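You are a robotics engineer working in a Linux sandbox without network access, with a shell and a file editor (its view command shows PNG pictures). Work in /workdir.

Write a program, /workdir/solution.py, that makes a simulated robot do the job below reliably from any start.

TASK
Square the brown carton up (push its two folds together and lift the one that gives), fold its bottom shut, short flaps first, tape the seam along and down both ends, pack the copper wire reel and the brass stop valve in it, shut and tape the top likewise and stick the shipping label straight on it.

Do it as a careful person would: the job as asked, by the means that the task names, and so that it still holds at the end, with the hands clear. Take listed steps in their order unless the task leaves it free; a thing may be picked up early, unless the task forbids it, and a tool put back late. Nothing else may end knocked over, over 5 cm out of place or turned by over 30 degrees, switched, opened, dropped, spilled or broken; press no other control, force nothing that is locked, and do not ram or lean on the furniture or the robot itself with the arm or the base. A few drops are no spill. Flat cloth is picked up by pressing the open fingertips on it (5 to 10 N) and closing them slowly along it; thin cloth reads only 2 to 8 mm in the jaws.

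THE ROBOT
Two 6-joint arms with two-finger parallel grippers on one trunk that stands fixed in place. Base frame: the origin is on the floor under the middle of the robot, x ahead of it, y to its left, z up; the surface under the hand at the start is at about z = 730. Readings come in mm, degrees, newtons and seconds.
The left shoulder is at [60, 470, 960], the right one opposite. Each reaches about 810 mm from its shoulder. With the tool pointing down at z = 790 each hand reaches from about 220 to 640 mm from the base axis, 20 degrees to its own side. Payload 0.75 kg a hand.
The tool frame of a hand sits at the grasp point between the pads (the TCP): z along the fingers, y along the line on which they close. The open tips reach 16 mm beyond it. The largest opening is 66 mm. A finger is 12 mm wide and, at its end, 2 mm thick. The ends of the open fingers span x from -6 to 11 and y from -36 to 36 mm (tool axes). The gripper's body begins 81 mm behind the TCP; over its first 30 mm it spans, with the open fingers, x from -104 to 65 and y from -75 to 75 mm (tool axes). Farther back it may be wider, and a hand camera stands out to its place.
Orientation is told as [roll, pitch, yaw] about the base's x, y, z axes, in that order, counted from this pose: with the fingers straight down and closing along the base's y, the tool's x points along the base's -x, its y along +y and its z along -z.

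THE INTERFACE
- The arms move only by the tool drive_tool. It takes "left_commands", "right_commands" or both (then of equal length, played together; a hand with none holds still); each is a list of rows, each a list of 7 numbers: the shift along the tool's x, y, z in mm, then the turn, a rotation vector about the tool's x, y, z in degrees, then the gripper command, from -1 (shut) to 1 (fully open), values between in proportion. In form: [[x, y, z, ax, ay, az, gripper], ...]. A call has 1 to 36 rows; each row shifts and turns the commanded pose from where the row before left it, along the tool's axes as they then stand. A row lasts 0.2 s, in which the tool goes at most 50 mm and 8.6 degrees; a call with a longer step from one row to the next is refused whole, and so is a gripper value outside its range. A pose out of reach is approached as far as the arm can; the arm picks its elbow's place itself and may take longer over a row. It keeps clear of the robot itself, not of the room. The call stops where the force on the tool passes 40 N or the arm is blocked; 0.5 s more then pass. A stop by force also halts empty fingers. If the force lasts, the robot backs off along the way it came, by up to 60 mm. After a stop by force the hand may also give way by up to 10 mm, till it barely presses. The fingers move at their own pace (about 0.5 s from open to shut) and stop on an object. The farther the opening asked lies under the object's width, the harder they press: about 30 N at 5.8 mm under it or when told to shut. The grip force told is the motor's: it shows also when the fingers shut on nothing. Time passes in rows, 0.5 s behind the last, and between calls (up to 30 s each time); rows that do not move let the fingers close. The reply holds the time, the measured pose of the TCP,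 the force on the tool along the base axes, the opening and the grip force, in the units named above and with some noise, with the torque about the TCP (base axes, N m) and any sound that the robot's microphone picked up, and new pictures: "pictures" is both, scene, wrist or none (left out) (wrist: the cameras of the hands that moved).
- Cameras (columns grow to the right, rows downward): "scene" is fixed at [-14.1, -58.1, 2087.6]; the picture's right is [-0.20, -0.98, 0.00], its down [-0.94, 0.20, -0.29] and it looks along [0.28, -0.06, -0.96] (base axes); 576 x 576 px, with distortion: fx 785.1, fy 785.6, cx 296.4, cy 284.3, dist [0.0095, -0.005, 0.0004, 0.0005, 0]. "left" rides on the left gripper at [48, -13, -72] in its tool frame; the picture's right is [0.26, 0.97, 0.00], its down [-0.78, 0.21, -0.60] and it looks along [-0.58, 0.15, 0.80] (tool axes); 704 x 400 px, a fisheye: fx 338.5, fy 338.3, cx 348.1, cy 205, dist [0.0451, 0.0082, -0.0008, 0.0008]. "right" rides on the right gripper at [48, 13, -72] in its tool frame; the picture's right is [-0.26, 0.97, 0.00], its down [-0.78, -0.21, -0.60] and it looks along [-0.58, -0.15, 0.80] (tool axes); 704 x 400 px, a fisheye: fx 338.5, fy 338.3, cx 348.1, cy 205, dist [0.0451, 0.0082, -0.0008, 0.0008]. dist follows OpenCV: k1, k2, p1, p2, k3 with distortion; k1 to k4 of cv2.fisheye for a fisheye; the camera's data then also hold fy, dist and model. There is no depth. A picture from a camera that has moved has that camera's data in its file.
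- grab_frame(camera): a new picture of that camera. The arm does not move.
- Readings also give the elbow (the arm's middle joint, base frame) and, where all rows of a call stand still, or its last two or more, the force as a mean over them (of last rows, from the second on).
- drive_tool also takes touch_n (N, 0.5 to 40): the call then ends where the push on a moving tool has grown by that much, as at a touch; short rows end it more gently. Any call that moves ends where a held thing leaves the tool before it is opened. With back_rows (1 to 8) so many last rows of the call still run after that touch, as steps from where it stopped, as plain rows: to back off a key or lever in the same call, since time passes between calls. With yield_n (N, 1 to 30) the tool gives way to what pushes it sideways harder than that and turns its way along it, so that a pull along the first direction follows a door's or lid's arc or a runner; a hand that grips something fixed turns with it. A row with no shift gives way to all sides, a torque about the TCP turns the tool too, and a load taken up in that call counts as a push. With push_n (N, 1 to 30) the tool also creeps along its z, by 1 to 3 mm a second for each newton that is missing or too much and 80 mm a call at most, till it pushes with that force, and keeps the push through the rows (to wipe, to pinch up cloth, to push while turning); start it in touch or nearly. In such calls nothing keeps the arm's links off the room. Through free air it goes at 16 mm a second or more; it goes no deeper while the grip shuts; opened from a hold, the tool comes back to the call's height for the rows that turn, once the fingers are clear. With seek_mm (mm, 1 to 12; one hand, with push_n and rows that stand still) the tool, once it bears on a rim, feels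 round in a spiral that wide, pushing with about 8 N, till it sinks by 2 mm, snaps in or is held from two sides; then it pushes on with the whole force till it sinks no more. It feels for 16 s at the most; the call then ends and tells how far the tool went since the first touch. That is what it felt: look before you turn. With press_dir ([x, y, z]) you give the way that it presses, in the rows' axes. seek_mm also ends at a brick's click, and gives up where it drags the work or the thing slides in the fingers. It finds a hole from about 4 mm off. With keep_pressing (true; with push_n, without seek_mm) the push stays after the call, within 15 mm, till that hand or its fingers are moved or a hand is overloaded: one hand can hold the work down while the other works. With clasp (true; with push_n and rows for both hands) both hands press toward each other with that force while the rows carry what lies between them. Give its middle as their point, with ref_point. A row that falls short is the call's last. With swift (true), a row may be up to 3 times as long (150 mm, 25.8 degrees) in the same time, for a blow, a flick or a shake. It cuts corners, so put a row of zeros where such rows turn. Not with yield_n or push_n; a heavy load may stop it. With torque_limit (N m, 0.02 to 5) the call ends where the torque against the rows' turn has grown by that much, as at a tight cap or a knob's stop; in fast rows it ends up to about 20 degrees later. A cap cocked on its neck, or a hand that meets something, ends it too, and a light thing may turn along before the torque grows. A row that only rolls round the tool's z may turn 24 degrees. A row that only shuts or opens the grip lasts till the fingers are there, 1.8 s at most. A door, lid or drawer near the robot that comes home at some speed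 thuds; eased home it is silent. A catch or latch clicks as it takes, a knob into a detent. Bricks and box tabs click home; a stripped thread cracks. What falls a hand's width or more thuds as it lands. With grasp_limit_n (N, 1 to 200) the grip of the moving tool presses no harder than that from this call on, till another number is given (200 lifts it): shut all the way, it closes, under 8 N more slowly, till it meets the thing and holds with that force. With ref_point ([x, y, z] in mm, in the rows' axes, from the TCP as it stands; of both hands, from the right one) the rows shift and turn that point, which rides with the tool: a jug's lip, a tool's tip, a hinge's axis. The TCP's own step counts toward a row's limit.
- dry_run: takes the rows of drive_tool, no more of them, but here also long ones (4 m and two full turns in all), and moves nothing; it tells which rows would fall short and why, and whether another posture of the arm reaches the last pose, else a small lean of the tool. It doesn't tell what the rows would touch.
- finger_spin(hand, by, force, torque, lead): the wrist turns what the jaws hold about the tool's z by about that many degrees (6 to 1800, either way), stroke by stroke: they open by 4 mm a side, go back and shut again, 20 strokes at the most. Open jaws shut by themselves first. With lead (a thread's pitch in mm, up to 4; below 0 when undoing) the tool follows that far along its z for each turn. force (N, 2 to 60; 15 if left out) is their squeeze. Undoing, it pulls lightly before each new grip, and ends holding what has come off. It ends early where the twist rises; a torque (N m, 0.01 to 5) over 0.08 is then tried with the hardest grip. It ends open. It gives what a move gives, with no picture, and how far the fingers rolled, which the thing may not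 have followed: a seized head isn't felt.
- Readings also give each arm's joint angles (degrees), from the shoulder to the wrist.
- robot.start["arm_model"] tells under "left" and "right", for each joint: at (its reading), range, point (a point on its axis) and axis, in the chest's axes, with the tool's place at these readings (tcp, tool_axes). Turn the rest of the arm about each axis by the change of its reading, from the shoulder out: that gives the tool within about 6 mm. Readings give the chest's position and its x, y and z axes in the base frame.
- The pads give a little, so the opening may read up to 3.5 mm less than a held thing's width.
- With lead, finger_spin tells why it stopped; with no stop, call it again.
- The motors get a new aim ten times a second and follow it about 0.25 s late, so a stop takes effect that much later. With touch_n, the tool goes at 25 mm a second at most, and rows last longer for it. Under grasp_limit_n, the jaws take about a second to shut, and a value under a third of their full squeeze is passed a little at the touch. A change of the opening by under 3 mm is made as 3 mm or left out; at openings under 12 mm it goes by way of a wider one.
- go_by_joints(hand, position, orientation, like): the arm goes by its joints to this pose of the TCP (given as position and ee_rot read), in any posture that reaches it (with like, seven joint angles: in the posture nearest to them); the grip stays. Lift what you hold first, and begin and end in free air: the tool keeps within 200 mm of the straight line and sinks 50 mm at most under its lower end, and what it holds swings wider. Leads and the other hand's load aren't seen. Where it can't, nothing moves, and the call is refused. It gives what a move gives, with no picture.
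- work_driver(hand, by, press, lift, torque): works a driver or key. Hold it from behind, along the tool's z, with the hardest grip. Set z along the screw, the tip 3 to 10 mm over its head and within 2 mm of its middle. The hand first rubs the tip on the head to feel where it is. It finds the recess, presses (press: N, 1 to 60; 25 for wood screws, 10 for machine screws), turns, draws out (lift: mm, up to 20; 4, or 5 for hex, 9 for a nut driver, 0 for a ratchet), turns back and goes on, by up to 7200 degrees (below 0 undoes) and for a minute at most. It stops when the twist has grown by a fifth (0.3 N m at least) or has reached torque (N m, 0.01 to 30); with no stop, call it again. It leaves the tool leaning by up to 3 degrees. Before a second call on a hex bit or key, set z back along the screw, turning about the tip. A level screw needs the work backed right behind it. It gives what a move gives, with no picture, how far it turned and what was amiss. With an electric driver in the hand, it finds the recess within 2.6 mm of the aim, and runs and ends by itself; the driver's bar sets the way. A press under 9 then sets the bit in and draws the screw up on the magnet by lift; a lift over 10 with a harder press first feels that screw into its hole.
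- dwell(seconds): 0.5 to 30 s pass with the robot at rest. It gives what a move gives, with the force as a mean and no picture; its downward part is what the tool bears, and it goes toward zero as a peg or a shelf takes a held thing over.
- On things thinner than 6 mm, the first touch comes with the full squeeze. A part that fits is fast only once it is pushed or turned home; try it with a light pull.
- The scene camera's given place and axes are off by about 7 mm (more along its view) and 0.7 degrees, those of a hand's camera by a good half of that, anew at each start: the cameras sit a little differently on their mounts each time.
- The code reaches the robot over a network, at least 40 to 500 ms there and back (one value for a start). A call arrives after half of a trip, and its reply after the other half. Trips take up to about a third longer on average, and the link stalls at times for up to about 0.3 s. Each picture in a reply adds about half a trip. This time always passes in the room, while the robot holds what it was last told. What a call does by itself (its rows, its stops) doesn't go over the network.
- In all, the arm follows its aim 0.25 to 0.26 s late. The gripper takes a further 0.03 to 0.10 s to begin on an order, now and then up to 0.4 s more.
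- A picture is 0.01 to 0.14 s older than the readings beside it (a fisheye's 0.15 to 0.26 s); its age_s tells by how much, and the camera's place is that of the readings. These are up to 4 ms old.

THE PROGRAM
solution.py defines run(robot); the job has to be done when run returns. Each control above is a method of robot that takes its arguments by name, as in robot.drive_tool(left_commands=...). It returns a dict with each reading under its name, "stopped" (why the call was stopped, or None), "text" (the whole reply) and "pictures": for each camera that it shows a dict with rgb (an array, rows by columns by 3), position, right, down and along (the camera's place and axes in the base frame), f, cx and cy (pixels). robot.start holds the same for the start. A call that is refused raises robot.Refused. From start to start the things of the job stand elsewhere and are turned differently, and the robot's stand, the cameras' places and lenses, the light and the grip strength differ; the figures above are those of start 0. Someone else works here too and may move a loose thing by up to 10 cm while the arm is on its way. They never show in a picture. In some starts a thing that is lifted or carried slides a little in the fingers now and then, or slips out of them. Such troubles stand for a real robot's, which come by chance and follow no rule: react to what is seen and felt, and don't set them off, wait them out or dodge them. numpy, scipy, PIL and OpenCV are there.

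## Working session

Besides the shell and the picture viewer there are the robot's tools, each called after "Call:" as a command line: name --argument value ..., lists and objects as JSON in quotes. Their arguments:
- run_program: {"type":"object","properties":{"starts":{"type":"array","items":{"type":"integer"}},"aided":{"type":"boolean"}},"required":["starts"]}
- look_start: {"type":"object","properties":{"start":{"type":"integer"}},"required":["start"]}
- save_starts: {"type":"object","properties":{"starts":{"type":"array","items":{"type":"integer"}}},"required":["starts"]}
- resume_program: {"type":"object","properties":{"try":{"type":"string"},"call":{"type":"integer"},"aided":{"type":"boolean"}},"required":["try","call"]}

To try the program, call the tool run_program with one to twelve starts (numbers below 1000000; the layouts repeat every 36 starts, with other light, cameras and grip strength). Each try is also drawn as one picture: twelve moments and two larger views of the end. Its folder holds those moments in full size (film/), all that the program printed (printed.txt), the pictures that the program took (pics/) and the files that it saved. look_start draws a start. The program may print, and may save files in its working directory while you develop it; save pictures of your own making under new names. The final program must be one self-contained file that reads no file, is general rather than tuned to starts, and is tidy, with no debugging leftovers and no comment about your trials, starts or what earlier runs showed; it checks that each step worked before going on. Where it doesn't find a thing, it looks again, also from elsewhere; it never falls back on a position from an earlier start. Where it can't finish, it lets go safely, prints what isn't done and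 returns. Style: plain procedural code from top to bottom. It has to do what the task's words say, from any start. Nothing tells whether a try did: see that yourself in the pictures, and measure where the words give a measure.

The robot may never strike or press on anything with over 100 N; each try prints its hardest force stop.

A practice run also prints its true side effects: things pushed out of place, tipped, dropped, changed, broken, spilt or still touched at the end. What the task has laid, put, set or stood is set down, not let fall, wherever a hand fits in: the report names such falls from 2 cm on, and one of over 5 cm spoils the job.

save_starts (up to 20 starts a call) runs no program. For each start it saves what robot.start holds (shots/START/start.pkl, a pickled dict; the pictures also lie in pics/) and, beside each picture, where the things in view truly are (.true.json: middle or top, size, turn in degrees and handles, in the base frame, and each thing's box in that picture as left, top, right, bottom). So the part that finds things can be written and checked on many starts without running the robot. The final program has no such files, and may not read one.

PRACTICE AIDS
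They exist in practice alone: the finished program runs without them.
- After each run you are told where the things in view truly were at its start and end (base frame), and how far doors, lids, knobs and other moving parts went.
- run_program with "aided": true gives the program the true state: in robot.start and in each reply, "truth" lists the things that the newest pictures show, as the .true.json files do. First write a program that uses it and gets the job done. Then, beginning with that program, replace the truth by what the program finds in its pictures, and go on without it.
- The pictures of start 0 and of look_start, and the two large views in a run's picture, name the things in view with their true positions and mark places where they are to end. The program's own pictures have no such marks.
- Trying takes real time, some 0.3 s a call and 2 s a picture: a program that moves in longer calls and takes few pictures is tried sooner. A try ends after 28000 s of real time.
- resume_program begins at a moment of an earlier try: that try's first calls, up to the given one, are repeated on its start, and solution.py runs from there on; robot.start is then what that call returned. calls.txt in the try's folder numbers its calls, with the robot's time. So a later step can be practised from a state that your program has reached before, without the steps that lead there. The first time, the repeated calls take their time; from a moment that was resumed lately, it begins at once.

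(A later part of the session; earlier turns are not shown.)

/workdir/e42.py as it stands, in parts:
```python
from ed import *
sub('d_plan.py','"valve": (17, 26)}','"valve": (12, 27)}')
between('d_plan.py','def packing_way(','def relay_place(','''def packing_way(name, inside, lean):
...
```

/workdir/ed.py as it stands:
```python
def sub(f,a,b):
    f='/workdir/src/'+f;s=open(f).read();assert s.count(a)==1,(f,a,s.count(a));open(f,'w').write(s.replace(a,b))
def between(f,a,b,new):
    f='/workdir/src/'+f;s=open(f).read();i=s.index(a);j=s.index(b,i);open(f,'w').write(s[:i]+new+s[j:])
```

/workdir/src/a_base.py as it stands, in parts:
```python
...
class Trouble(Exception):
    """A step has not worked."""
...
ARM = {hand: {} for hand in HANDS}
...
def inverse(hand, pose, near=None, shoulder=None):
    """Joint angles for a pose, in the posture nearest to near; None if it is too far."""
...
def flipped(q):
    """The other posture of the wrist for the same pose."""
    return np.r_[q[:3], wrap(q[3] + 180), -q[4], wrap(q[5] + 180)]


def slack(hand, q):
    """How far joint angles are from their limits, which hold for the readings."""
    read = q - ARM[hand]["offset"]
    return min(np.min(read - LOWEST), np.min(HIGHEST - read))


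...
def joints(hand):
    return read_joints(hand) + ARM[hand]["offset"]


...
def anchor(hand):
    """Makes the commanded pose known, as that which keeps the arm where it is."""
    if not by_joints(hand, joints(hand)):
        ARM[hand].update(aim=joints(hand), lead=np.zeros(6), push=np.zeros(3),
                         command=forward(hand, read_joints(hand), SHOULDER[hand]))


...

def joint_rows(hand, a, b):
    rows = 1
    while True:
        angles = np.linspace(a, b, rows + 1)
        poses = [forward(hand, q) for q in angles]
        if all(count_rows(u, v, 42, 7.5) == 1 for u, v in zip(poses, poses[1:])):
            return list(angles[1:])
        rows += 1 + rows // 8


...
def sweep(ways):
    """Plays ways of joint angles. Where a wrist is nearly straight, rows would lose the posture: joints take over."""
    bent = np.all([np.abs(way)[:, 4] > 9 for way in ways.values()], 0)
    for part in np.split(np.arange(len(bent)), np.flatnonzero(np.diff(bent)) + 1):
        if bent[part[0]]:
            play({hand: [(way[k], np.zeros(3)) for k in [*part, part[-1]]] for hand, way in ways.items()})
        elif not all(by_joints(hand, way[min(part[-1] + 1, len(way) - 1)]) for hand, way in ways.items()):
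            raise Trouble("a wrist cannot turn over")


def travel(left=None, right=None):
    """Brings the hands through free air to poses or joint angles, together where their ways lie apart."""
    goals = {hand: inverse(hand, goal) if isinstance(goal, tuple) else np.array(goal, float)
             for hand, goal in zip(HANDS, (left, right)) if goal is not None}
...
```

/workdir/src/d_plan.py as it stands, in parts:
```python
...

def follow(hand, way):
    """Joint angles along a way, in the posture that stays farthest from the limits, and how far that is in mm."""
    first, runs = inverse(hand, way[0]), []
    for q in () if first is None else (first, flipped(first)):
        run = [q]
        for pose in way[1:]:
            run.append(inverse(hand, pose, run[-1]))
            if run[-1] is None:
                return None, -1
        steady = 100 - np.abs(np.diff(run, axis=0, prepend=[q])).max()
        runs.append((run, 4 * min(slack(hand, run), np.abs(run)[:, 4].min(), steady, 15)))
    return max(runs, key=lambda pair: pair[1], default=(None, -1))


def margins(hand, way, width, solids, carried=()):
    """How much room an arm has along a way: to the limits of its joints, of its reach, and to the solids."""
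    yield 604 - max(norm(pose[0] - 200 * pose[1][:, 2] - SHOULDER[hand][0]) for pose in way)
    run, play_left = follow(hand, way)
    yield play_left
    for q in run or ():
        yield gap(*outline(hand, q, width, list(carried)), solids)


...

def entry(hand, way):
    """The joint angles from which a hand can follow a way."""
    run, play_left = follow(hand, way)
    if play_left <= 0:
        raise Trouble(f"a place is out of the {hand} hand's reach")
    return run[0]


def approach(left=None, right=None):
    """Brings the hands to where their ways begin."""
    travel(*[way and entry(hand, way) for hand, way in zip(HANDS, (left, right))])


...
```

```bash
cd /workdir && cat src/f_job.py
```

```text
# ---------------------------------------------------------------- the job

def survey():
    ROOM["unknown"] = [solid((600, 0, TABLE + 60), (900, 3000, 120))]
    views = look_around()
    if not calibrate(views):
        views += look_around(8)
        if not calibrate(views):
            raise Trouble("the pictures do not tell where the hands truly are")
    for hand in HANDS:
        anchor(hand)
    learn_colours(views)
    for name in SHAPES:
        find(name, views)
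    gun = THINGS["gun"]
    ROOM["unknown"] = [solid(own(gun, [0, -400, 22]), (900, 600, 44), rot(Z, gun[3]))]


def slide(flat, goal):
    goal, ways = sliding_ways(flat, goal)
    for hand in ways:
        set_jaws(hand, 0, 0)
    if LEFT not in ways:
        travel(left=ASIDE)
    approach(**ways)
    if displacement("flat carton", photograph(*HANDS, "scene")) > SMALL_SHIFT:
        return
    go(**{hand: way[1:3] for hand, way in ways.items()}, step=8, still=1)
    felt = {hand: (actual(hand)[2] - TABLE - 10) * Z for hand in ways}
    go(**{hand: [moved(pose, felt[hand]) for pose in way[3:-1]] for hand, way in ways.items()}, step=8)
    go(**{hand: way[-1] for hand, way in ways.items()})
    note("flat carton", goal)


def feel_table(flat):
    """Lowers the fingers beside the folds till they bear on the table, and corrects each arm's height by that."""
    def borne(hand):
        return STATE["reply"][hand + "_force"][2]

    go(*beside_folds(flat, 16, 20), step=15)
    go(*beside_folds(flat, 9, 20), step=3, still=1)
    free = {hand: borne(hand) for hand in HANDS}
    for height in range(6, -11, -2):
        poses = {hand: pose for hand, pose in zip(HANDS, beside_folds(flat, height, 20)) if borne(hand) < free[hand] + 9}
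        if not poses:
            break
        go(**poses, still=1)
    errors = STATE["errors"].copy()
    misses = [TABLE - actual(hand, [8, 0, 16])[2] for hand in HANDS]
    if np.abs(misses).max() > 8:
        raise Trouble("the fingers did not come down on the table")
    errors[[8, 26, 38]] += [*misses, np.mean(misses)]
    adopt(errors)


def span():
    return norm(actual(LEFT, FOLD_EDGE) - actual(RIGHT, FOLD_EDGE))


def make_room():
    for name in GOODS:
        if THINGS[name][1] < NEAREST_Y:
            pass_on(name)
    stand, goal = standing_place(work_place(UPSIDE_DOWN)), None
    STATE["stand"] = stand
    for _ in range(7):
        flat = find("flat carton", look_at(own(THINGS["flat carton"], 75 * X)))
        if min(squaring_margins(flat, stand, obstacles("table", "flat carton"))) > 10:
            return
        goal = squaring_place(flat, stand) if goal is None else goal
        if norm((goal - flat) * [1, 1, 0, 3]) < 8:
            return
        slide(flat, goal)
    raise Trouble("the carton would not slide to where there is room")


def push_level(start, end):
    """Moves the right fingers from one pose to another bit by bit, making good what they stray."""
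    miss = np.zeros(3)
    for p in np.linspace(start[0], end[0], 8)[[0, 0, *range(8)]]:
        go(right=(p + miss, end[1]), step=3)
        miss += 0.6 * (p + end[1] @ FOLD_EDGE - actual(RIGHT, FOLD_EDGE))


def square_up():
    """The left fingers rest on the table as a stop; the right ones push the carton against them and lift their fold."""
    flat, stand = THINGS["flat carton"], STATE["stand"]
    way = opening_way(flat, stand)
    for hand in HANDS:
        set_jaws(hand, 40, 0)
    approach(*unzip([beside_folds(flat, 70, 20)] + way))
    if displacement("flat carton", photograph(*HANDS, "scene")) > SMALL_SHIFT:
        raise Trouble("the carton has been moved")
    feel_table(flat)
    met = shifted(flat, ((actual(LEFT, FOLD_EDGE) - flat[:3]) @ heading(flat[3]) + 110) * X)
    way[:4] = opening_way(met, stand)[:4]
    push_level(beside_folds(flat, 1.8, 20)[1], beside_folds(met, 3, -2)[1])
    go(pressed(way[0], 3)[0], (*aimed(RIGHT), way[0][1][2]), still=2, lead=False)
    if span() < 364:
        raise Trouble("a hand has slipped over its fold")
    go(*unzip([pressed(pair, force, 0) for pair, force in zip(way[1:4], (3, 2, 0))]), step=4, still=2, lead=False)
    if abs(span() - 342) > 16:
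        raise Trouble("the carton did not open")
    del ROOM["flat carton"]
    go(*unzip(way[4:]), step=10, turn=4, still=2)
    turning, lowering, leaving = standing_way(stand)
    go(*unzip(turning), step=12)
    call("dwell", seconds=8)
    if abs(span() - 160) > 15:
        raise Trouble("the carton has slipped from between the hands")
    go(*unzip(lowering), step=8, still=1)
    go(*unzip(leaving), step=8)
    note_carton(place=stand, waist=UPSIDE_DOWN, shear=10, flaps=np.zeros(4), lying=False, taped=False)
    look_at_carton()


def fold_end_flaps():
    for side in (1, 0):
        for tries_left in (3, 2, 1, 0):
            if CARTON["flaps"][side] > 79:
                break
            if not tries_left:
                raise Trouble("a short flap does not stay down")
            hinge, inward = side_of(CARTON["place"], CARTON["waist"], side, CARTON["shear"])
            way = choose([short_flap_way(hinge, inward, turn) for turn in (1 - 2 * (side == 0), 1 - 2 * side)],
                         lambda way: margins(RIGHT, way, 66, obstacles("table", "carton")), "to fold a short flap", 10)
            travel(ASIDE, entry(RIGHT, way))
            go(right=way[1:-2], step=6, turn=4, still=1)
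            set_jaws(RIGHT, 27)
            call("dwell", seconds=3.5)
            set_jaws(RIGHT, 66)
            go(right=way[-2:], step=12)
            CARTON["flaps"][side] = 87
            look_at_carton(side)


def carry(way):
    coming, lifting, carrying, leaving = way
    set_jaws(LEFT, 0, 0)
    set_jaws(RIGHT, 50, 0)
    approach(*unzip(sum(way, [])))
    go(*unzip(coming[1:]), step=10)
    go(*unzip(lifting), step=4)
    go(*unzip(carrying), step=15, turn=6)
    go(*unzip(leaving), step=5)


def shift_carton():
    """Brings the carton to where there is room to work on it, unless it is there."""
    waist = CARTON["waist"]
    for _ in range(3):
        if min(work_margins(CARTON["place"], waist)) > 14:
            return
        work = work_place(waist)
        if norm((CARTON["place"] - work) * [1, 1, 0, 3]) < 12:
            return
        carry(shifting_way(CARTON["place"], work, waist))
        note_carton(place=work)
        look_at_carton()
    raise Trouble("the carton does not stay where there is room")


def fold_side_flaps():
    """Both hands shut the long flaps; then the left one reaches over the seam and holds them both."""
    place, waist = CARTON["place"], CARTON["waist"]
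    ways = unzip(long_flaps_way(place, waist, CARTON["shear"], CARTON["flaps"][2:]))
    for hand in HANDS:
        set_jaws(hand, 0, 0)
    approach(*ways)
    go(*[way[1:-1] for way in ways], step=6, still=3)
    if max(actual(hand)[2] for hand in HANDS) > TABLE + waist + 66:
        raise Trouble("a long flap does not shut")
    go(left=holding_way(place, waist)["ahead"], step=6)
    go(right=ways[1][-1], step=12)
    note_carton(shear=0, flaps=np.full(4, 90.0))
    if not measure_held_carton(look_at(own(place, (waist + 50) * Z), hands=[RIGHT]) + photograph(LEFT)):
        raise Trouble("the carton is not shut")


def hover_over(name, hand, way_for):
    """Brings a hand to the second point of its way to a thing, once its camera finds the thing where the way leads."""
    confirmed = False
    for _ in range(5):
        approach(**{hand: way_for(THINGS[name])})
        shift = 0 if confirmed else displacement(name, photograph(hand))
        if shift < SMALL_SHIFT:
            way = way_for(THINGS[name])
            approach(**{hand: way})
            go(**{hand: way[1]}, step=12, still=1)
            shift = displacement(name, photograph(hand))
            if shift < 7:
                return way
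            go(**{hand: way[0]})
        before = THINGS[name]
        if shift > SMALL_SHIFT and not spot(name, look_at(before[:3], hands=[hand])):
            break
        confirmed = norm(THINGS[name][:2] - before[:2]) < 7
    raise Trouble(f"the {name} is not where it was")


def take_gun():
    def way_for(gun):
        way = best_lifting_way(gun, GUN_GRIP)
        return [moved(way[0], 90 * Z), moved(way[0], 35 * Z)] + way

    set_jaws(RIGHT, 66, 0)
    way = hover_over("gun", RIGHT, way_for)
    set_jaws(RIGHT, 43, 0)
    go(right=[moved(way[2], 25 * Z), way[2]], step=6, still=1)
    set_jaws(RIGHT, 0, 4)
    if not 12 < opening(RIGHT) < 28:
        set_jaws(RIGHT, 43)
        raise Trouble("the gun's handle is not in the jaws")
    del ROOM["gun"]
    STATE.setdefault("gun's place", THINGS["gun"])
    STATE.update(grip=GUN_GRIP, seat=gun_seat())
    ARM[RIGHT].update(held="gun", load=(2, 8 * Z), carried=carried_gun(GUN_GRIP))
    go(right=way[3:-2], step=12, turn=4)
    ARM[RIGHT].update(load=GUN_LOAD)
    go(right=way[-2:], step=15, turn=4)


def put_gun_back():
    way = best_lifting_way(STATE["gun's place"], STATE["grip"])[::-1]
    approach(right=way)
    go(right=[way[1], moved(way[2], 2 * Z)], step=12, turn=4)
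    ARM[RIGHT].update(load=(2, 8 * Z))
    go(right=way[3:], step=12, turn=4)
    ARM[RIGHT].update(EMPTY)
    note("gun", STATE["gun's place"])
    set_jaws(RIGHT, 43, 4)
    go(right=moved(way[-1], 90 * Z))


def press_on_wall(stage):
    """Rolls the hand farther and farther, till the roller presses hard enough; gives the strip's way with that roll."""
    def twist():
        return STATE["reply"]["right_ft_torque"] @ aimed(RIGHT)[1][:, 2]

    free, width, lever = twist(), opening(RIGHT), -(aimed(RIGHT)[1] @ ARM[RIGHT]["point"])[2] / 1000
    for pry in range(0, 28, 3):
        strip = strip_way(CARTON["place"], CARTON["waist"], pry)
        go(right=strip[stage], step=4, turn=3, still=2)
        if abs(twist() - free) > 4.8 * lever:
            break
        if opening(RIGHT) < width + (pry - 12) / 5:
            raise Trouble("the carton gives way to the roller")
    return strip


def lay_strip():
    strip, holding = strip_way(CARTON["place"], CARTON["waist"]), holding_way(CARTON["place"], CARTON["waist"])
    ARM[RIGHT]["point"] = HELD_ROLLER
    approach(right=whole(strip))
    seat = gun_seat()
    if (seat & STATE["seat"]).sum() < 0.66 * (seat | STATE["seat"]).sum():
        STATE["grip"] = moved(GUN_GRIP, 18 * Z)
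        raise Trouble("the gun has slid in the jaws")
    go(left=(*aimed(LEFT), -13 * Z))
    go(right=strip["coming"][1:], step=10, still=2)
    strip = press_on_wall("starting")
    go(right=strip["rising"], step=4, turn=3)
    go(left=(*aimed(LEFT), -6 * Z))
    STATE["sounds"] = ""
    go(right=strip["first"], step=4, turn=3)
    if "rip" not in STATE["sounds"]:
        raise Trouble("the tape does not pay out")
    CARTON["taped"] = True
    go(left=holding["yielding"], step=15)
    go(right=strip["second"], step=6, turn=3)
    go(left=holding["behind"], step=12)
    go(right=strip["rounding"], step=3.5, turn=3, still=2)
    strip = press_on_wall("bearing")
    go(right=strip["falling"], step=3.5, turn=3)
    STATE["sounds"] = ""
    for waypoint in strip["cutting"]:
        if "snap" not in STATE["sounds"]:
            go(right=waypoint, step=4, turn=3, still=1)
    go(right=strip["leaving"], step=8)
    go(left=holding["leaving"], step=20)


def tape_seam():
    """A strip that leaves a gap, or ends short, gets a second one over it."""
    if CARTON["taped"] and tape_shown(29):
        return
    for tail in (43, 29):
        shift_carton()
        fold_side_flaps()
        take_gun()
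        lay_strip()
        put_gun_back()
        if tape_shown(tail):
            return
    raise Trouble("the tape is not all along the seam and down both ends")


def turn_over():
    goal = packing_place(CARTON["place"])
    if not CARTON["lying"]:
        carry(tipping_way(CARTON["place"], goal))
        note_carton(place=shifted(goal, -6 * X), lying=True)
        look_at_carton()
    carry(righting_way(CARTON["place"], goal))
    note_carton(place=goal, waist=UPRIGHT, shear=0, flaps=np.zeros(4), lying=False, taped=False)
    look_at_carton()


def spread_flaps():
    ways = unzip(spread_way(CARTON["place"]))
    for hand in HANDS:
        set_jaws(hand, 0, 0)
    approach(*ways)
    go(*[way[1:-3] for way in ways], step=6, still=10)
    go(*[way[-3:] for way in ways], step=10)
    CARTON["flaps"][2:] = -30
    look_at_carton(2, 3)
    if CARTON["flaps"][2:].max() > -15:
        raise Trouble("a long flap does not stay open")


def pick(name, hand):
    """Lifts the reel or the valve; gives the hand's lean."""
    grasp = []

    def way_for(place):
        grasp[:] = best_grasp(hand, name, place, LEANS[hand])[0] or ()
        if not grasp:
            raise Trouble(f"the {hand} hand cannot get at the {name}")
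        return grasp_way(name, place, *grasp)

    set_jaws(hand, 66, 0)
    travel(**{OTHER[hand]: ASIDE})
    way = hover_over(name, hand, way_for)
    go(**{hand: way[2]}, step=8, still=1)
    set_jaws(hand, 0, 4)
    if abs(opening(hand) - hold(name)[0]) > 7:
        set_jaws(hand, 66)
        raise Trouble(f"the {name} is not in the jaws")
    shift = lifting_shift(name, hand, way)
    del ROOM[name]
    STATE["way back"] = way
    ARM[hand].update(held=name, carried=[shell(-36, 36, -36, 36, 10, 48)], load=GOODS_LOAD)
    go(**{hand: [moved(pose, shift) for pose in way[1::-1]]}, step=12)
    return grasp[1]


def set_down(hand, way):
    approach(**{hand: way})
    go(**{hand: way[1:-1]}, step=15)
    go(**{hand: way[-1]}, step=4, still=2)
    ARM[hand].update(EMPTY)
    set_jaws(hand, min(opening(hand) + 16, 66), 4)
    go(**{hand: way[-2::-1]}, step=15)


def pass_on(name):
    """The left hand brings a thing to where the right one can take it, if there is such a place."""
    grasp = best_grasp(LEFT, name, THINGS[name], LEANS[LEFT])[0]
    if grasp is None or relay_place(name, grasp[1]) is None:
        return
    lean = pick(name, LEFT)
    foot = relay_place(name, lean)
    if foot is None:
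        raise Trouble(f"there is no room to set the {name} down")
    set_down(LEFT, grasp_way(name, foot, *best_grasp(LEFT, name, foot, [lean])[0]))
    note(name, foot)


def pack():
    inside = look_inside()
    for name in sorted(set(GOODS) - set(inside), key=lambda name: norm(THINGS[name][:3] - SHOULDER[RIGHT][0])):
        if name not in ROOM:
            find(name, look_around())
        if best_grasp(RIGHT, name, THINGS[name], LEANS[RIGHT])[1] < 10:
            pass_on(name)
        set_down(RIGHT, packing_way(name, inside, pick(name, RIGHT)))
        inside = look_inside()
        if name not in inside:
            raise Trouble(f"the {name} is not in the carton")
    look_at_carton()


def peel_label():
    if ARM[LEFT]["held"]:
        approach(left=peeling_way(THINGS["label"])[-1:])
    else:
        shift_carton()
        set_jaws(LEFT, 66, 0)
        travel(right=ASIDE)
        way = hover_over("label", LEFT, peeling_way)
        set_jaws(LEFT, 26, 0)
        go(left=way[2:5], step=4, still=1)
        set_jaws(LEFT, 0, 4)
        ARM[LEFT]["held"] = "label"
        go(left=way[5:], step=6)
    pinched = np.r_[actual(LEFT), THINGS["label"][3] + 90]
    for hands in [], [RIGHT]:
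        found, score = search(look_at(own(pinched, 40 * X), hands=hands), HANGING_LABEL, pinched, (8, 8), 10)
        if score > 0.42:
            STATE["label's hold"] = (found - pinched)[:3] @ heading(pinched[3] + 90), found[3] - pinched[3]
            ARM[LEFT]["carried"] = [shell(-36, 40, -40, 0, 16, 114)]
            return
    ARM[LEFT].update(EMPTY)
    raise Trouble("the label is not in the jaws")


def stick_label():
    laying, dabbing = label_way(CARTON["place"], *STATE["label's hold"]), dabbing_way(CARTON["place"])
    held = ARM[LEFT]["held"]
    if held:
        approach(left=laying)
        go(left=laying[1:-3], step=4)
        ARM[LEFT].update(EMPTY)
    set_jaws(RIGHT, 0, 0)
    approach(right=dabbing)
    go(right=dabbing[1:12], step=8)
    if held:
        set_jaws(LEFT, 10, 0)
        go(left=laying[-3], still=2)
        go(left=laying[-2:], step=5)
    go(right=dabbing[12:], step=8)
    views = look_at_carton()
    middle = shifted(CARTON["place"], [0, LABEL_Y, UPRIGHT + 52.5 - 75]) - [0, 0, 0, 90]
    place, score = search(views, (SHAPES["label"][0][:2], []), middle, (24, 24), 16)
    STATE["label"] = place - middle, score  # DEV
    if score < 0.5 or abs(place[3] - middle[3]) > 5:
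        raise Trouble("the label does not lie flat and straight on the top")


def erect():
    make_room()
    square_up()


# ---------------------------------------------------------------- when something goes wrong

def draw_back(hand):
    """Takes a hand away from what it may be touching."""
    p, axes = aimed(hand)
    away = [30 * Z] * 2 if ARM[hand]["held"] else [25 * unit(Z - axes[:, 2]), 40 * Z]
    with suppress(Trouble):
        go(**{hand: [(p, axes), (p + away[0], axes), (p + sum(away), axes)]}, step=8)


def let_go():
    """Puts back what the hands hold, but for the label, and takes them out of the way."""
    for hand in HANDS:
        name = ARM[hand]["held"]
        if name in ("gun", *GOODS) and opening(hand) < 8:
            note(name, THINGS[name] if name == "gun" else np.r_[actual(hand)[:2], THINGS[name][2:]])
            ARM[hand].update(EMPTY)
        draw_back(hand)
    for hand in HANDS:
        name = ARM[hand]["held"]
        if name == "gun":
            put_gun_back()
        elif name in GOODS:
            set_down(hand, STATE["way back"])
            note(name, THINGS[name])
        if name != "label":
            set_jaws(hand, 66, 0)
    travel(ASIDE, ASIDE)


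def take_stock(swing):
    """Looks for everything anew."""
    if "carton" in ROOM:
        look_at_carton(*[side for side in range(4) if not CARTON["taped"] and (side > 1 or CARTON["flaps"][side] < 79)])
    if ARM[LEFT]["held"]:
        return
    views = look_around(swing)
    for name in set(SHAPES) & set(ROOM):
        if not spot(name, views) and name in GOODS:
            del ROOM[name]


def accomplish(step):
    """Tells whether a step has worked, in one of a few attempts."""
    for attempt, swing in enumerate((0, 0, -8, 8, 0, -4)):
        try:
            if attempt:
                let_go()
            if attempt and step is not survey:
                take_stock(swing)
            step()
            return True
        except (Trouble, STATE["robot"].Refused) as trouble:
            print(f"Trouble: {trouble}.")
    with suppress(Trouble, STATE["robot"].Refused):
        let_go()
    return False


STEPS = [("find the things", survey), ("square the carton up", erect),
         ("fold the bottom's short flaps", fold_end_flaps), ("shut and tape the bottom", tape_seam), ("turn the carton over", turn_over),
         ("open the top wide", spread_flaps), ("pack the reel and the valve", pack), ("fold the top's short flaps", fold_end_flaps),
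         ("shut and tape the top", tape_seam), ("take the label", peel_label), ("stick the label on", stick_label)]


def run(robot):
    wake(robot)
    for done, (_, step) in enumerate(STEPS):
        if not accomplish(step):
            print("Not done: " + "; ".join(words for words, _ in STEPS[done:]) + ".")
            return
    with suppress(Trouble):
        travel(ASIDE, ASIDE)
    print("The carton is packed, taped and labelled.")
```

```bash
cd /workdir && cat src/e_look.py; cat final.py; cat ed.py
```

```text
# ---------------------------------------------------------------- looking

SURVEY = [[29, -12, 131, 108, 23, 11], [24, 30, 73, 25, 72, -91], [49, 9, 107, -51, 64, -85], [25, -17, 131, -52, 46, -83],
          [-11, -8, 107, 32, 74, -26], [-43, 1, 130, 68, 97, -23], [-1, 18, 76, 39, 93, 32], [22, 34, 54, 3, 83, 34],
          [36, 36, 52, 27, 88, 44]]
ASIDE = [0, -10, 95, 0, 85, 0]
LEAST_SCORE = {"flat carton": 0.27, "reel": 0.5, "valve": 0.5, "gun": 0.42, "label": 0.5}
SMALL_SHIFT = 16
CARTON = {}  # the standing carton: its place, waist, shear, the angles of its upper flaps, whether it is lying or taped


def look_around(swing=0):
    """Pictures of the whole table from all sides; swing turns the first joint, for other views than before."""
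    views = []
    for k, q in enumerate(np.add(SURVEY, swing * np.eye(6)[0])):
        if min(gap(*outline(hand, q), obstacles() + arm_solids(OTHER[hand], q)) for hand in HANDS) > 20:
            travel(q, q)
            views += photograph(*HANDS, *["scene"] * (k in (4, 5)))
    return views


def viewpoint(hand, target, eyes, other):
    """Joint angles at which a hand's camera looks at the target between the open jaws, from the first eye that it can;
    other are the joint angles of the other arm."""
    lens, sight = np.array([48, -13 * SIDE[hand], -72]), frame([-0.44, 0.11 * SIDE[hand], 0.91], X)
    turns = [(target + eye, frame(-eye, -Z) @ rot(Z, roll) @ sight.T) for eye in eyes for roll in (0, 30, -30, 60, -60, 180)]
    solids = obstacles() + [(middle, axes, half + 15) for middle, axes, half in arm_solids(OTHER[hand], other)]
    pose = choose([(eye - axes @ lens, axes) for eye, axes in turns], lambda pose: margins(hand, [pose], 66, solids), "to look from")
    return entry(hand, [pose])


def look_at(target, swing=0, hands=HANDS):
    """Pictures of a place by the free hands, each from the side of its shoulder, and by the scene camera."""
    hands = [hand for hand in hands if not ARM[hand]["held"]]
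    goals = {hand: ASIDE if hand in hands else ARM[hand]["aim"] for hand in HANDS}
    for hand in hands:
        home = heading(azimuth(SHOULDER[hand][0] - target) - SIDE[hand] * swing)
        goals[hand] = viewpoint(hand, target, [reach * home + 230 * Z for reach in (170, 220, 280, 340, 420, 500)], goals[OTHER[hand]])
        set_jaws(hand, 66, 0)
    travel(**{hand: goals[hand] for hand in hands})
    return photograph(*hands, "scene")


def spot(name, views):
    """Searches the views for a thing, first where it was, and notes where it is. One view cannot tell how the valve lies."""
    views = [dict(view, free=blot(view["free"].copy(), view, corners(ROOM.get("carton", ())))) for view in views]
    middle, span, swing = REGIONS[name]
    searches = [(THINGS[name], (16, 16), 90 if name == "valve" else 10), (THINGS[name], (110, 110), swing)] if name in THINGS else []
    postures = [False, True] if name == "valve" and len(views) > 1 else [name in ROLLED]
    found = []
    for near, span, swing in searches + [(np.array(middle, float), span, swing)]:
        found += [(*search(views, shape, near, span, 180 if rolled else swing, 9 if name in GOODS else 11), rolled)
                  for rolled in postures for shape in (ROLLED_VALVE if rolled else [SHAPES[name]])]
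        place, score, rolled = max(found, key=lambda match: match[1])
        if score > max(LEAST_SCORE[name] + 0.12, 0.45):
            break
    STATE["score"] = score  # DEV
    if score > LEAST_SCORE[name]:
        note(name, place)
        (ROLLED.add if rolled else ROLLED.discard)(name)
    return score > LEAST_SCORE[name]


def find(name, views):
    """Where a thing is, by these views or else by more."""
    if not spot(name, views) and not any(spot(name, look_around(swing)) for swing in (-8, 8)):
        raise Trouble(f"the {name} is nowhere to be seen")
    return THINGS[name]


def displacement(name, views):
    """How far from its noted place the views show a thing. Only a small one is taken on trust."""
    before = THINGS[name]
    if spot(name, views) and norm(THINGS[name][:2] - before[:2]) < SMALL_SHIFT:
        return norm(THINGS[name][:2] - before[:2])
    note(name, before)
    return np.inf


def plates(waist, shear, flaps, lying=False):
    """The wall, the upper flap and the lower flap of each side, in the carton's own axes."""
    sides = []
    for side, angle in enumerate(flaps):
        hinge, inward = side_of(np.zeros(4), waist, side, shear)
        length, height = (146, 93) if side < 2 else (216, 101)
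        sides.append([solid(hinge - height / 2 * Z, (4, length + 8, height), frame(Z, inward))])
        for start, up, bend in ((hinge, Z, angle), (hinge - height * Z, -Z, 0 if waist == UPSIDE_DOWN else 90)):
            along = cos(bend) * up + sin(bend) * inward
            sides[-1].append(solid(start + 38 * along, (4, length, 76), frame(along, cos(bend) * inward - sin(bend) * up)))
    turn = rot(Y, -90 * lying)
    return [[(turn @ (middle - waist * Z) + (114 if lying else waist) * Z, turn @ axes, half) for middle, axes, half in side]
            for side in sides]


def note_carton(**found):
    CARTON.update(found)
    place = CARTON["place"]
    blocks = sum(plates(CARTON["waist"], CARTON["shear"], CARTON["flaps"], CARTON["lying"]), [])
    ROOM["carton"] = [(own(place, middle), rot(Z, place[3]) @ axes, half) for middle, axes, half in blocks]


def carton_shape(state, only=None):
    """The edges of the carton's plates; of one upper flap only, if a side is named."""
    sides = plates(state["waist"], state["shear"], state["flaps"], state["lying"])
    segments = [middle + (np.array(segment)[:, ::-1] * half) @ axes.T
                for middle, axes, half in (sum(sides, []) if only is None else sides[only][1:2])
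                for face in (1, -1) for segment in rectangle(-1, 1, -1, 1, face)[:4 if only is None else 3]]
    solids = [(middle, axes, half + 0.3) for middle, axes, half in sum(sides, [])]
    if state["taped"] and not state["lying"] and only is None:
        segments += rectangle(-114, 114, -24, 24, state["waist"] + 53.5)[::2]
        solids.append(solid((state["waist"] + 50) * Z, (240, 20, 12)))
    return [lines(1, segments, 12 if only is None else 6)], solids


def measure_carton(views, sides=()):
    """Fits the carton's place, its shear and the angles of some upper flaps to the views; tells whether it is there."""
    def best(expected, changes, shape_for, blur):
        scores = [agreement(views, shape_for(expected + change), state["place"][None], blur)[0] for change in changes]
        return expected + changes[np.argmax(scores - 0.002 * np.abs(changes))]

    state = dict(CARTON, flaps=CARTON["flaps"].copy())
    state["place"], score = max((search(views, carton_shape(state), state["place"], *extent)
                                 for extent in (((16, 16), 8), ((110, 110), 20, 11))), key=lambda pair: pair[1])
    for coarse, blur in ((True, 2), (False, 0.8)):
        if state["shear"]:
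            state["shear"] = best(state["shear"], np.arange(-24, 25, 3) if coarse else np.arange(-4, 5),
                                  lambda shear: carton_shape(dict(state, shear=shear)), blur)
        for side in sides:
            changes = np.arange(-45, 142, 3) - state["flaps"][side] if coarse else np.arange(-4, 5)
            state["flaps"][side] = best(state["flaps"][side], changes, lambda angle: carton_shape(
                dict(state, flaps=np.where(np.arange(4) == side, angle, state["flaps"])), side), blur)
        state["place"], score = refine(views, carton_shape(state), state["place"], 2 * blur, blur)
    STATE["score"] = score  # DEV
    if score > 0.22:
        note_carton(**state)
    return score > 0.22


def measure_held_carton(views):
    """The hand that holds the flaps shut has drawn the carton a little across the seam: finds by how much."""
    places = np.array([shifted(CARTON["place"], y * Y) + [0, 0, 0, turn]
                       for y, turn in grid(np.arange(-16, 9), np.arange(-4, 4.1, 0.5))])
    scores = agreement(views, carton_shape(CARTON), places, 1.5)
    note_carton(place=places[scores.argmax()])
    STATE["score"] = scores.max()  # DEV
    return scores.max() > 0.22


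def look_at_carton(*sides):
    for swing in (0, 25, -20):
        views = look_at(own(CARTON["place"], (CARTON["waist"] + 50) * Z), swing)
        if measure_carton(views, sides):
            return views
    raise Trouble("the carton is not as it should be")


def look_inside():
    """The places of the goods that are not on the table, as far as they stand or lie in the open carton."""
    shapes = {"reel": [(TOPPLED_REEL, 180, 0.77), (SHAPES["reel"], 0, 0.5)],
              "valve": [(shape, 180, 0.6) for shape in ROLLED_VALVE] + [(SHAPES["valve"], 90, 0.5)]}
    place, found = CARTON["place"], {}
    for x in (0, -40, 30):
        missing = set(GOODS) - set(ROOM) - set(found)
        if not missing:
            break
        set_jaws(RIGHT, 66, 0)
        travel(ASIDE, viewpoint(RIGHT, place[:3], grid([x], [-10, -40], [300, 330]), ASIDE))
        views = photograph(RIGHT)
        for name in missing:
            for shape, swing, least in shapes[name]:
                foot, score = search(views, shape, place + [0, 0, 6, 0], (85, 55), swing, 9)
                STATE["score " + name] = max(score, STATE.get("score " + name, 0) * (shape is not shapes[name][0][0]))  # DEV
                if score > least:
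                    found[name] = foot
    return found


def gun_seat():
    """Where the right hand's camera shows the red parts of the gun that it holds."""
    r, g, b = np.moveaxis(brightness(photograph(RIGHT)[0])[:, 220:500] - STATE["right colour"], -1, 0)
    return (r - g > 0.25) & (g - b < 0.05)


def look_at_ends():
    """Pictures of both end walls of the carton."""
    views, place = [], CARTON["place"]
    for s in (1, -1):
        eyes = [rot(Z, place[3]) @ [s * x, -y, z] for x, y, z in ((90, 120, 130), (70, 150, 160), (65, 200, 200))]
        travel(right=viewpoint(RIGHT, own(place, [114 * s, 0, CARTON["waist"] + 20]), eyes, ARM[LEFT]["aim"]))
        views += photograph(RIGHT)
    return views


def tape_shown(tail):
    """Whether tape shows, against the card beside it, all along the seam and so far down both ends."""
    views, top = look_at_carton() + look_at_ends(), CARTON["waist"] + 52.5
    seam = [((x, 0, top), Z) for x in range(-104, 105, 13)] + [((114 * s, 0, top - z), s * X) for s in (1, -1) for z in (10, 29, tail)]
    points, normals = (np.array(part, float) for part in zip(*seam))
    spots = own(CARTON["place"], points[:, None] + np.array([-12, 12, -42, 42])[:, None] * Y)
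    contrast = np.zeros(len(points))
    for view in views:
        pixels = project(view, spots)
        facing = (unit(view["pose"][0] - spots[:, 0]) * (normals @ rot(Z, CARTON["place"][3]).T)).sum(1) > 0.2
        warmth = sample(brightness(view), pixels) @ [1, 0, -1]
        seen = facing & sample(view["free"], pixels).all(1)
        contrast = np.maximum(contrast, seen * (warmth[:, :2].min(1) - warmth[:, 2:].mean(1)))
    STATE["contrast"] = contrast  # DEV
    return contrast.min() > 0.07
"""final.py -> solution.py (no dev parts)"""
import glob
s=''.join(open(f).read() for f in sorted(glob.glob('/workdir/src/[a-z]_*.py')))
s=''.join(l for l in s.splitlines(True) if not l.rstrip().endswith('# DEV'))
compile(s,'solution.py','exec');open('/workdir/solution.py','w').write(s);print(len(s.splitlines()),'lines')
def sub(f,a,b):
    f='/workdir/src/'+f;s=open(f).read();assert s.count(a)==1,(f,a,s.count(a));open(f,'w').write(s.replace(a,b))
def between(f,a,b,new):
    f='/workdir/src/'+f;s=open(f).read();i=s.index(a);j=s.index(b,i);open(f,'w').write(s[:i]+new+s[j:])
```

```bash
cd /workdir && cp -r src src_105 && cat > /tmp/e1.py <<'EOF'
from ed import *
sub('a_base.py','''def joint_rows(hand, a, b):
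    rows = 1
''','''def joint_rows(hand, a, b):
    rows = int(np.abs(b - a).max() / 20) + 1
''')
sub('a_base.py','''            raise Trouble("a wrist cannot turn over")
''','''            raise Trouble("a wrist cannot turn over")
    for hand in ways:
        if np.abs(joints(hand) - ARM[hand]["aim"]).max() > 60:
            anchor(hand)
            raise Trouble(f"the {hand} arm has come to another posture")
''')
between('d_plan.py','def follow(hand, way):','def margins(','''def postures(hand, way):
    """For each posture of the wrist, the joint angles along a way and how far they stay from the limits, in mm."""
    first, runs = inverse(hand, way[0]), []
    for q in () if first is None else (first, flipped(first)):
        run = [q]
        for pose in way[1:]:
            run.append(inverse(hand, pose, run[-1]))
            if run[-1] is None:
                return []
        steady = 100 - np.abs(np.diff(run, axis=0, prepend=[q])).max()
        runs.append((run, 4 * min(slack(hand, run), np.abs(run)[:, 4].min(), steady, 15)))
    return runs


def follow(hand, way):
    return max(postures(hand, way), key=lambda pair: pair[1], default=(None, -1))


''')
between('d_plan.py','def entry(hand, way):','def approach(','''def entry(hand, way):
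    """The joint angles from which a hand can follow a way; one that is nearly there keeps its posture."""
    def merit(pair):
        return pair[1] + 60 * (pair[1] > 10 and np.abs(pair[0][0] - ARM[hand]["aim"]).max() < 30)

    run, play_left = max(postures(hand, way), key=merit, default=(None, -1))
    if play_left <= 0:
        raise Trouble(f"a place is out of the {hand} hand's reach")
    return run[0]


''')
EOF
PYTHONPATH=. python3 /tmp/e1.py && grep -n "92" runs/105_start92/say.txt | head -5; grep -n -i "trouble" runs/105_*/say.txt | cut -c1-220
```

```text
54:   seen True [399.6, -108.9] yaw 2.9 sh 0 fl [90. 90. 90. 90.] sc 0.41 err [2.6, 0.1, -0.1] true sh -0 [92. 93. 90. 90.] z126
59:   seen True [392.0, -140.2] yaw 5.5 sh 0 fl [90. 90. 90. 90.] sc 0.38 err [4.0, -0.7, 0.3] true sh 0 [90. 90. 90. 90.] z114
105:   seen True [398.7, -145.7] yaw 5.8 sh 0 fl [90. 90. 90. 90.] sc 0.36 err [3.2, -0.2, -0.2] true sh -0 [93. 92. 90. 90.] z52
118:   seen True [399.8, -150.7] yaw 7.4 sh 0 fl [90. 90. 90. 90.] sc 0.41 err [3.3, -0.2, 0.4] true sh 0 [92. 92. 90. 90.] z52
```

```bash
cd /workdir && grep -n -i "cut short\|slide\|force" runs/105_start92/say.txt | head; grep -n -i "stop" runs/105_start92/calls.txt | head -5 | cut -c1-250; cat t73.py; cat sm.py
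```

```text
13:   #43 t120.2 stopped in row 9 (right hand): the force on the tool passed its limit at 40 N (the readings are from after the stop); th 
14:!! a move was cut short (stopped in row 9 (right hand): the force on the tool passed its limit at 40 N (the readi [('erect', 1997), ('make_room', 1638), ('slide', 1595), ('go', 287)]
26:   slide #88 w 0.0 0.0
exec(open('off.py').read())
run,a,b=sys.argv[1],int(sys.argv[2]),int(sys.argv[3]);hands=sys.argv[4].split(',');names=sys.argv[5:]
L=pickle.load(open(f'runs/{run}/log.pkl','rb'))['log'];reset();adopt(L[a]['errors'])
for i in range(a,b+1):
    r=L[i]
    if 'right_position' in r:
        for h in hands:
            q=np.array(r[h+'_joint angles'])[[0,1,3,4,5,6]]+ARM[h]['offset'];p,ax=forward(h,q)
            print(i,h[0],r['control'][:6],'tip',(p+ax@TIP).round(),'q',q.round(),'F',r[h+'_force'],'w',r[h+'_gripper_width'],'aim',r['arm'][h]['aim'].round(),'st %.2f'%strain(h,q,r['arm'][h]['load']),(r.get('stopped') or '')[:150],r.get('heard') or '')
    for t in r.get('truth') or []:
        if t['name'] in names: print('      ',t['name'],t['centre'],t['yaw'],t['tilt'])
print({h:ARM[h]['offset'] for h in HANDS})
"""sm.py RUN [-v]: short report of all starts of a run"""
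import sys,glob,re
for d in sorted(glob.glob(f'/workdir/runs/{sys.argv[1]}*')):
    L=open(d+'/say.txt').read().split('\n');print('#####',d[14:]);step=''
    for k,l in enumerate(L):
        if l.startswith('=='):
            step=l
            if l.split()[1].isdigit(): step_no=l.split()[1]
            continue
        e=re.search(r'err \[([^\]]*)\]',l);v=e and [abs(float(x)) for x in e[1].split(',')];big=e and (max(v[:2])>8.5 or 'reel' not in l and v[2]>(20 if 'valve' in l else 2))
        if 'held thing left' in l and step_no in '27' or l.startswith('!! moved') and (step_no in '279'): continue
        odd='look_inside' in l and '{}' not in l or 'False' in l or l.startswith(('ERR','FAIL','!!')) or 'stopped' in l or 'reach' in l or 'thud' in l or 'stick_label' in l or 'blocked' in l
        if big or odd or '-v' in sys.argv or any(x.startswith(('ERR','FAIL')) for x in L[k+1:k+3]):
            l=l.replace('np.float64','');print((step+'\n' if step else '')+l[:210]);step=''
    print('   end:',[l for l in L if l.startswith('==')][-1])
```

```bash
cd /workdir && export OMP_NUM_THREADS=1 OPENBLAS_NUM_THREADS=1; python3 t73.py 105_start92 39 44 left,right "brown carton" | cut -c1-230; sed -n 40,46p runs/105_start92/calls.txt | cut -c1-200
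```

```text
       brown carton [367.0, 21.0, 732.0] -93.0 0
       brown carton [367.0, 21.0, 732.0] -93.0 0
       brown carton [367.0, 21.0, 732.0] -93.0 0
42 l drive_ tip [374.  73. 743.] q [51. 42. 86.  0. 45. 51.] F [-5.4, 4.7, 13.5] w 0.0 aim [51. 43. 86.  0. 44. 51.] st 0.78  
42 r drive_ tip [ 357. -199.  742.] q [ 41.  29. 114.   4.  31.  37.] F [-4.4, -4.4, 20.3] w 0.0 aim [ 41.  29. 113.   4.  31.  38.] st 0.62  
       brown carton [367.0, 21.0, 733.0] -93.0 1
43 l drive_ tip [368.  74. 747.] q [52. 41. 87.  0. 45. 52.] F [-0.9, 1.1, 0.6] w 0.0 aim [53. 41. 88.  0. 44. 53.] st 0.77 stopped in row 9 (right hand): the force on the tool passed its limit at 40 N (the readings are from after
43 r drive_ tip [ 370. -198.  741.] q [ 40.  31. 110.   5.  34.  34.] F [1.9, 1.9, 0.9] w 0.0 aim [ 37.  34. 103.   5.  37.  33.] st 0.64 stopped in row 9 (right hand): the force on the tool passed its limit at 40 N (the readings 
       brown carton [365.0, 23.0, 735.0] -89.0 2
44 l go_by_ tip [368.  74. 747.] q [52. 41. 87.  0. 45. 52.] F [-0.1, 0.1, -0.1] w 0.0 aim [53. 41. 88.  0. 44. 53.] st 0.77  
44 r go_by_ tip [ 370. -198.  741.] q [ 40.  31. 110.   5.  34.  34.] F [2.2, 0.3, 1.1] w 0.0 aim [ 37.  34. 103.   5.  37.  33.] st 0.64  
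       brown carton [365.0, 23.0, 735.0] -89.0 2
{'left': array([ 0.2, -0.1,  0. , -0.7, -1. , -2.8]), 'right': array([ 0.4,  0.2, -0.5, -1.4, -0.5,  5.2])}
40 113.0 s grab_frame
41 113.4 s grab_frame
42 117.7 s drive_tool
43 120.2 s drive_tool
44 121.1 s go_by_joints
45 122.1 s go_by_joints
46 124.8 s drive_tool
```

```bash
cd /workdir && python3 final.py && grep -n "DEV\|truth\|open(\|pickle" solution.py | head
```

```text
2079 lines
```

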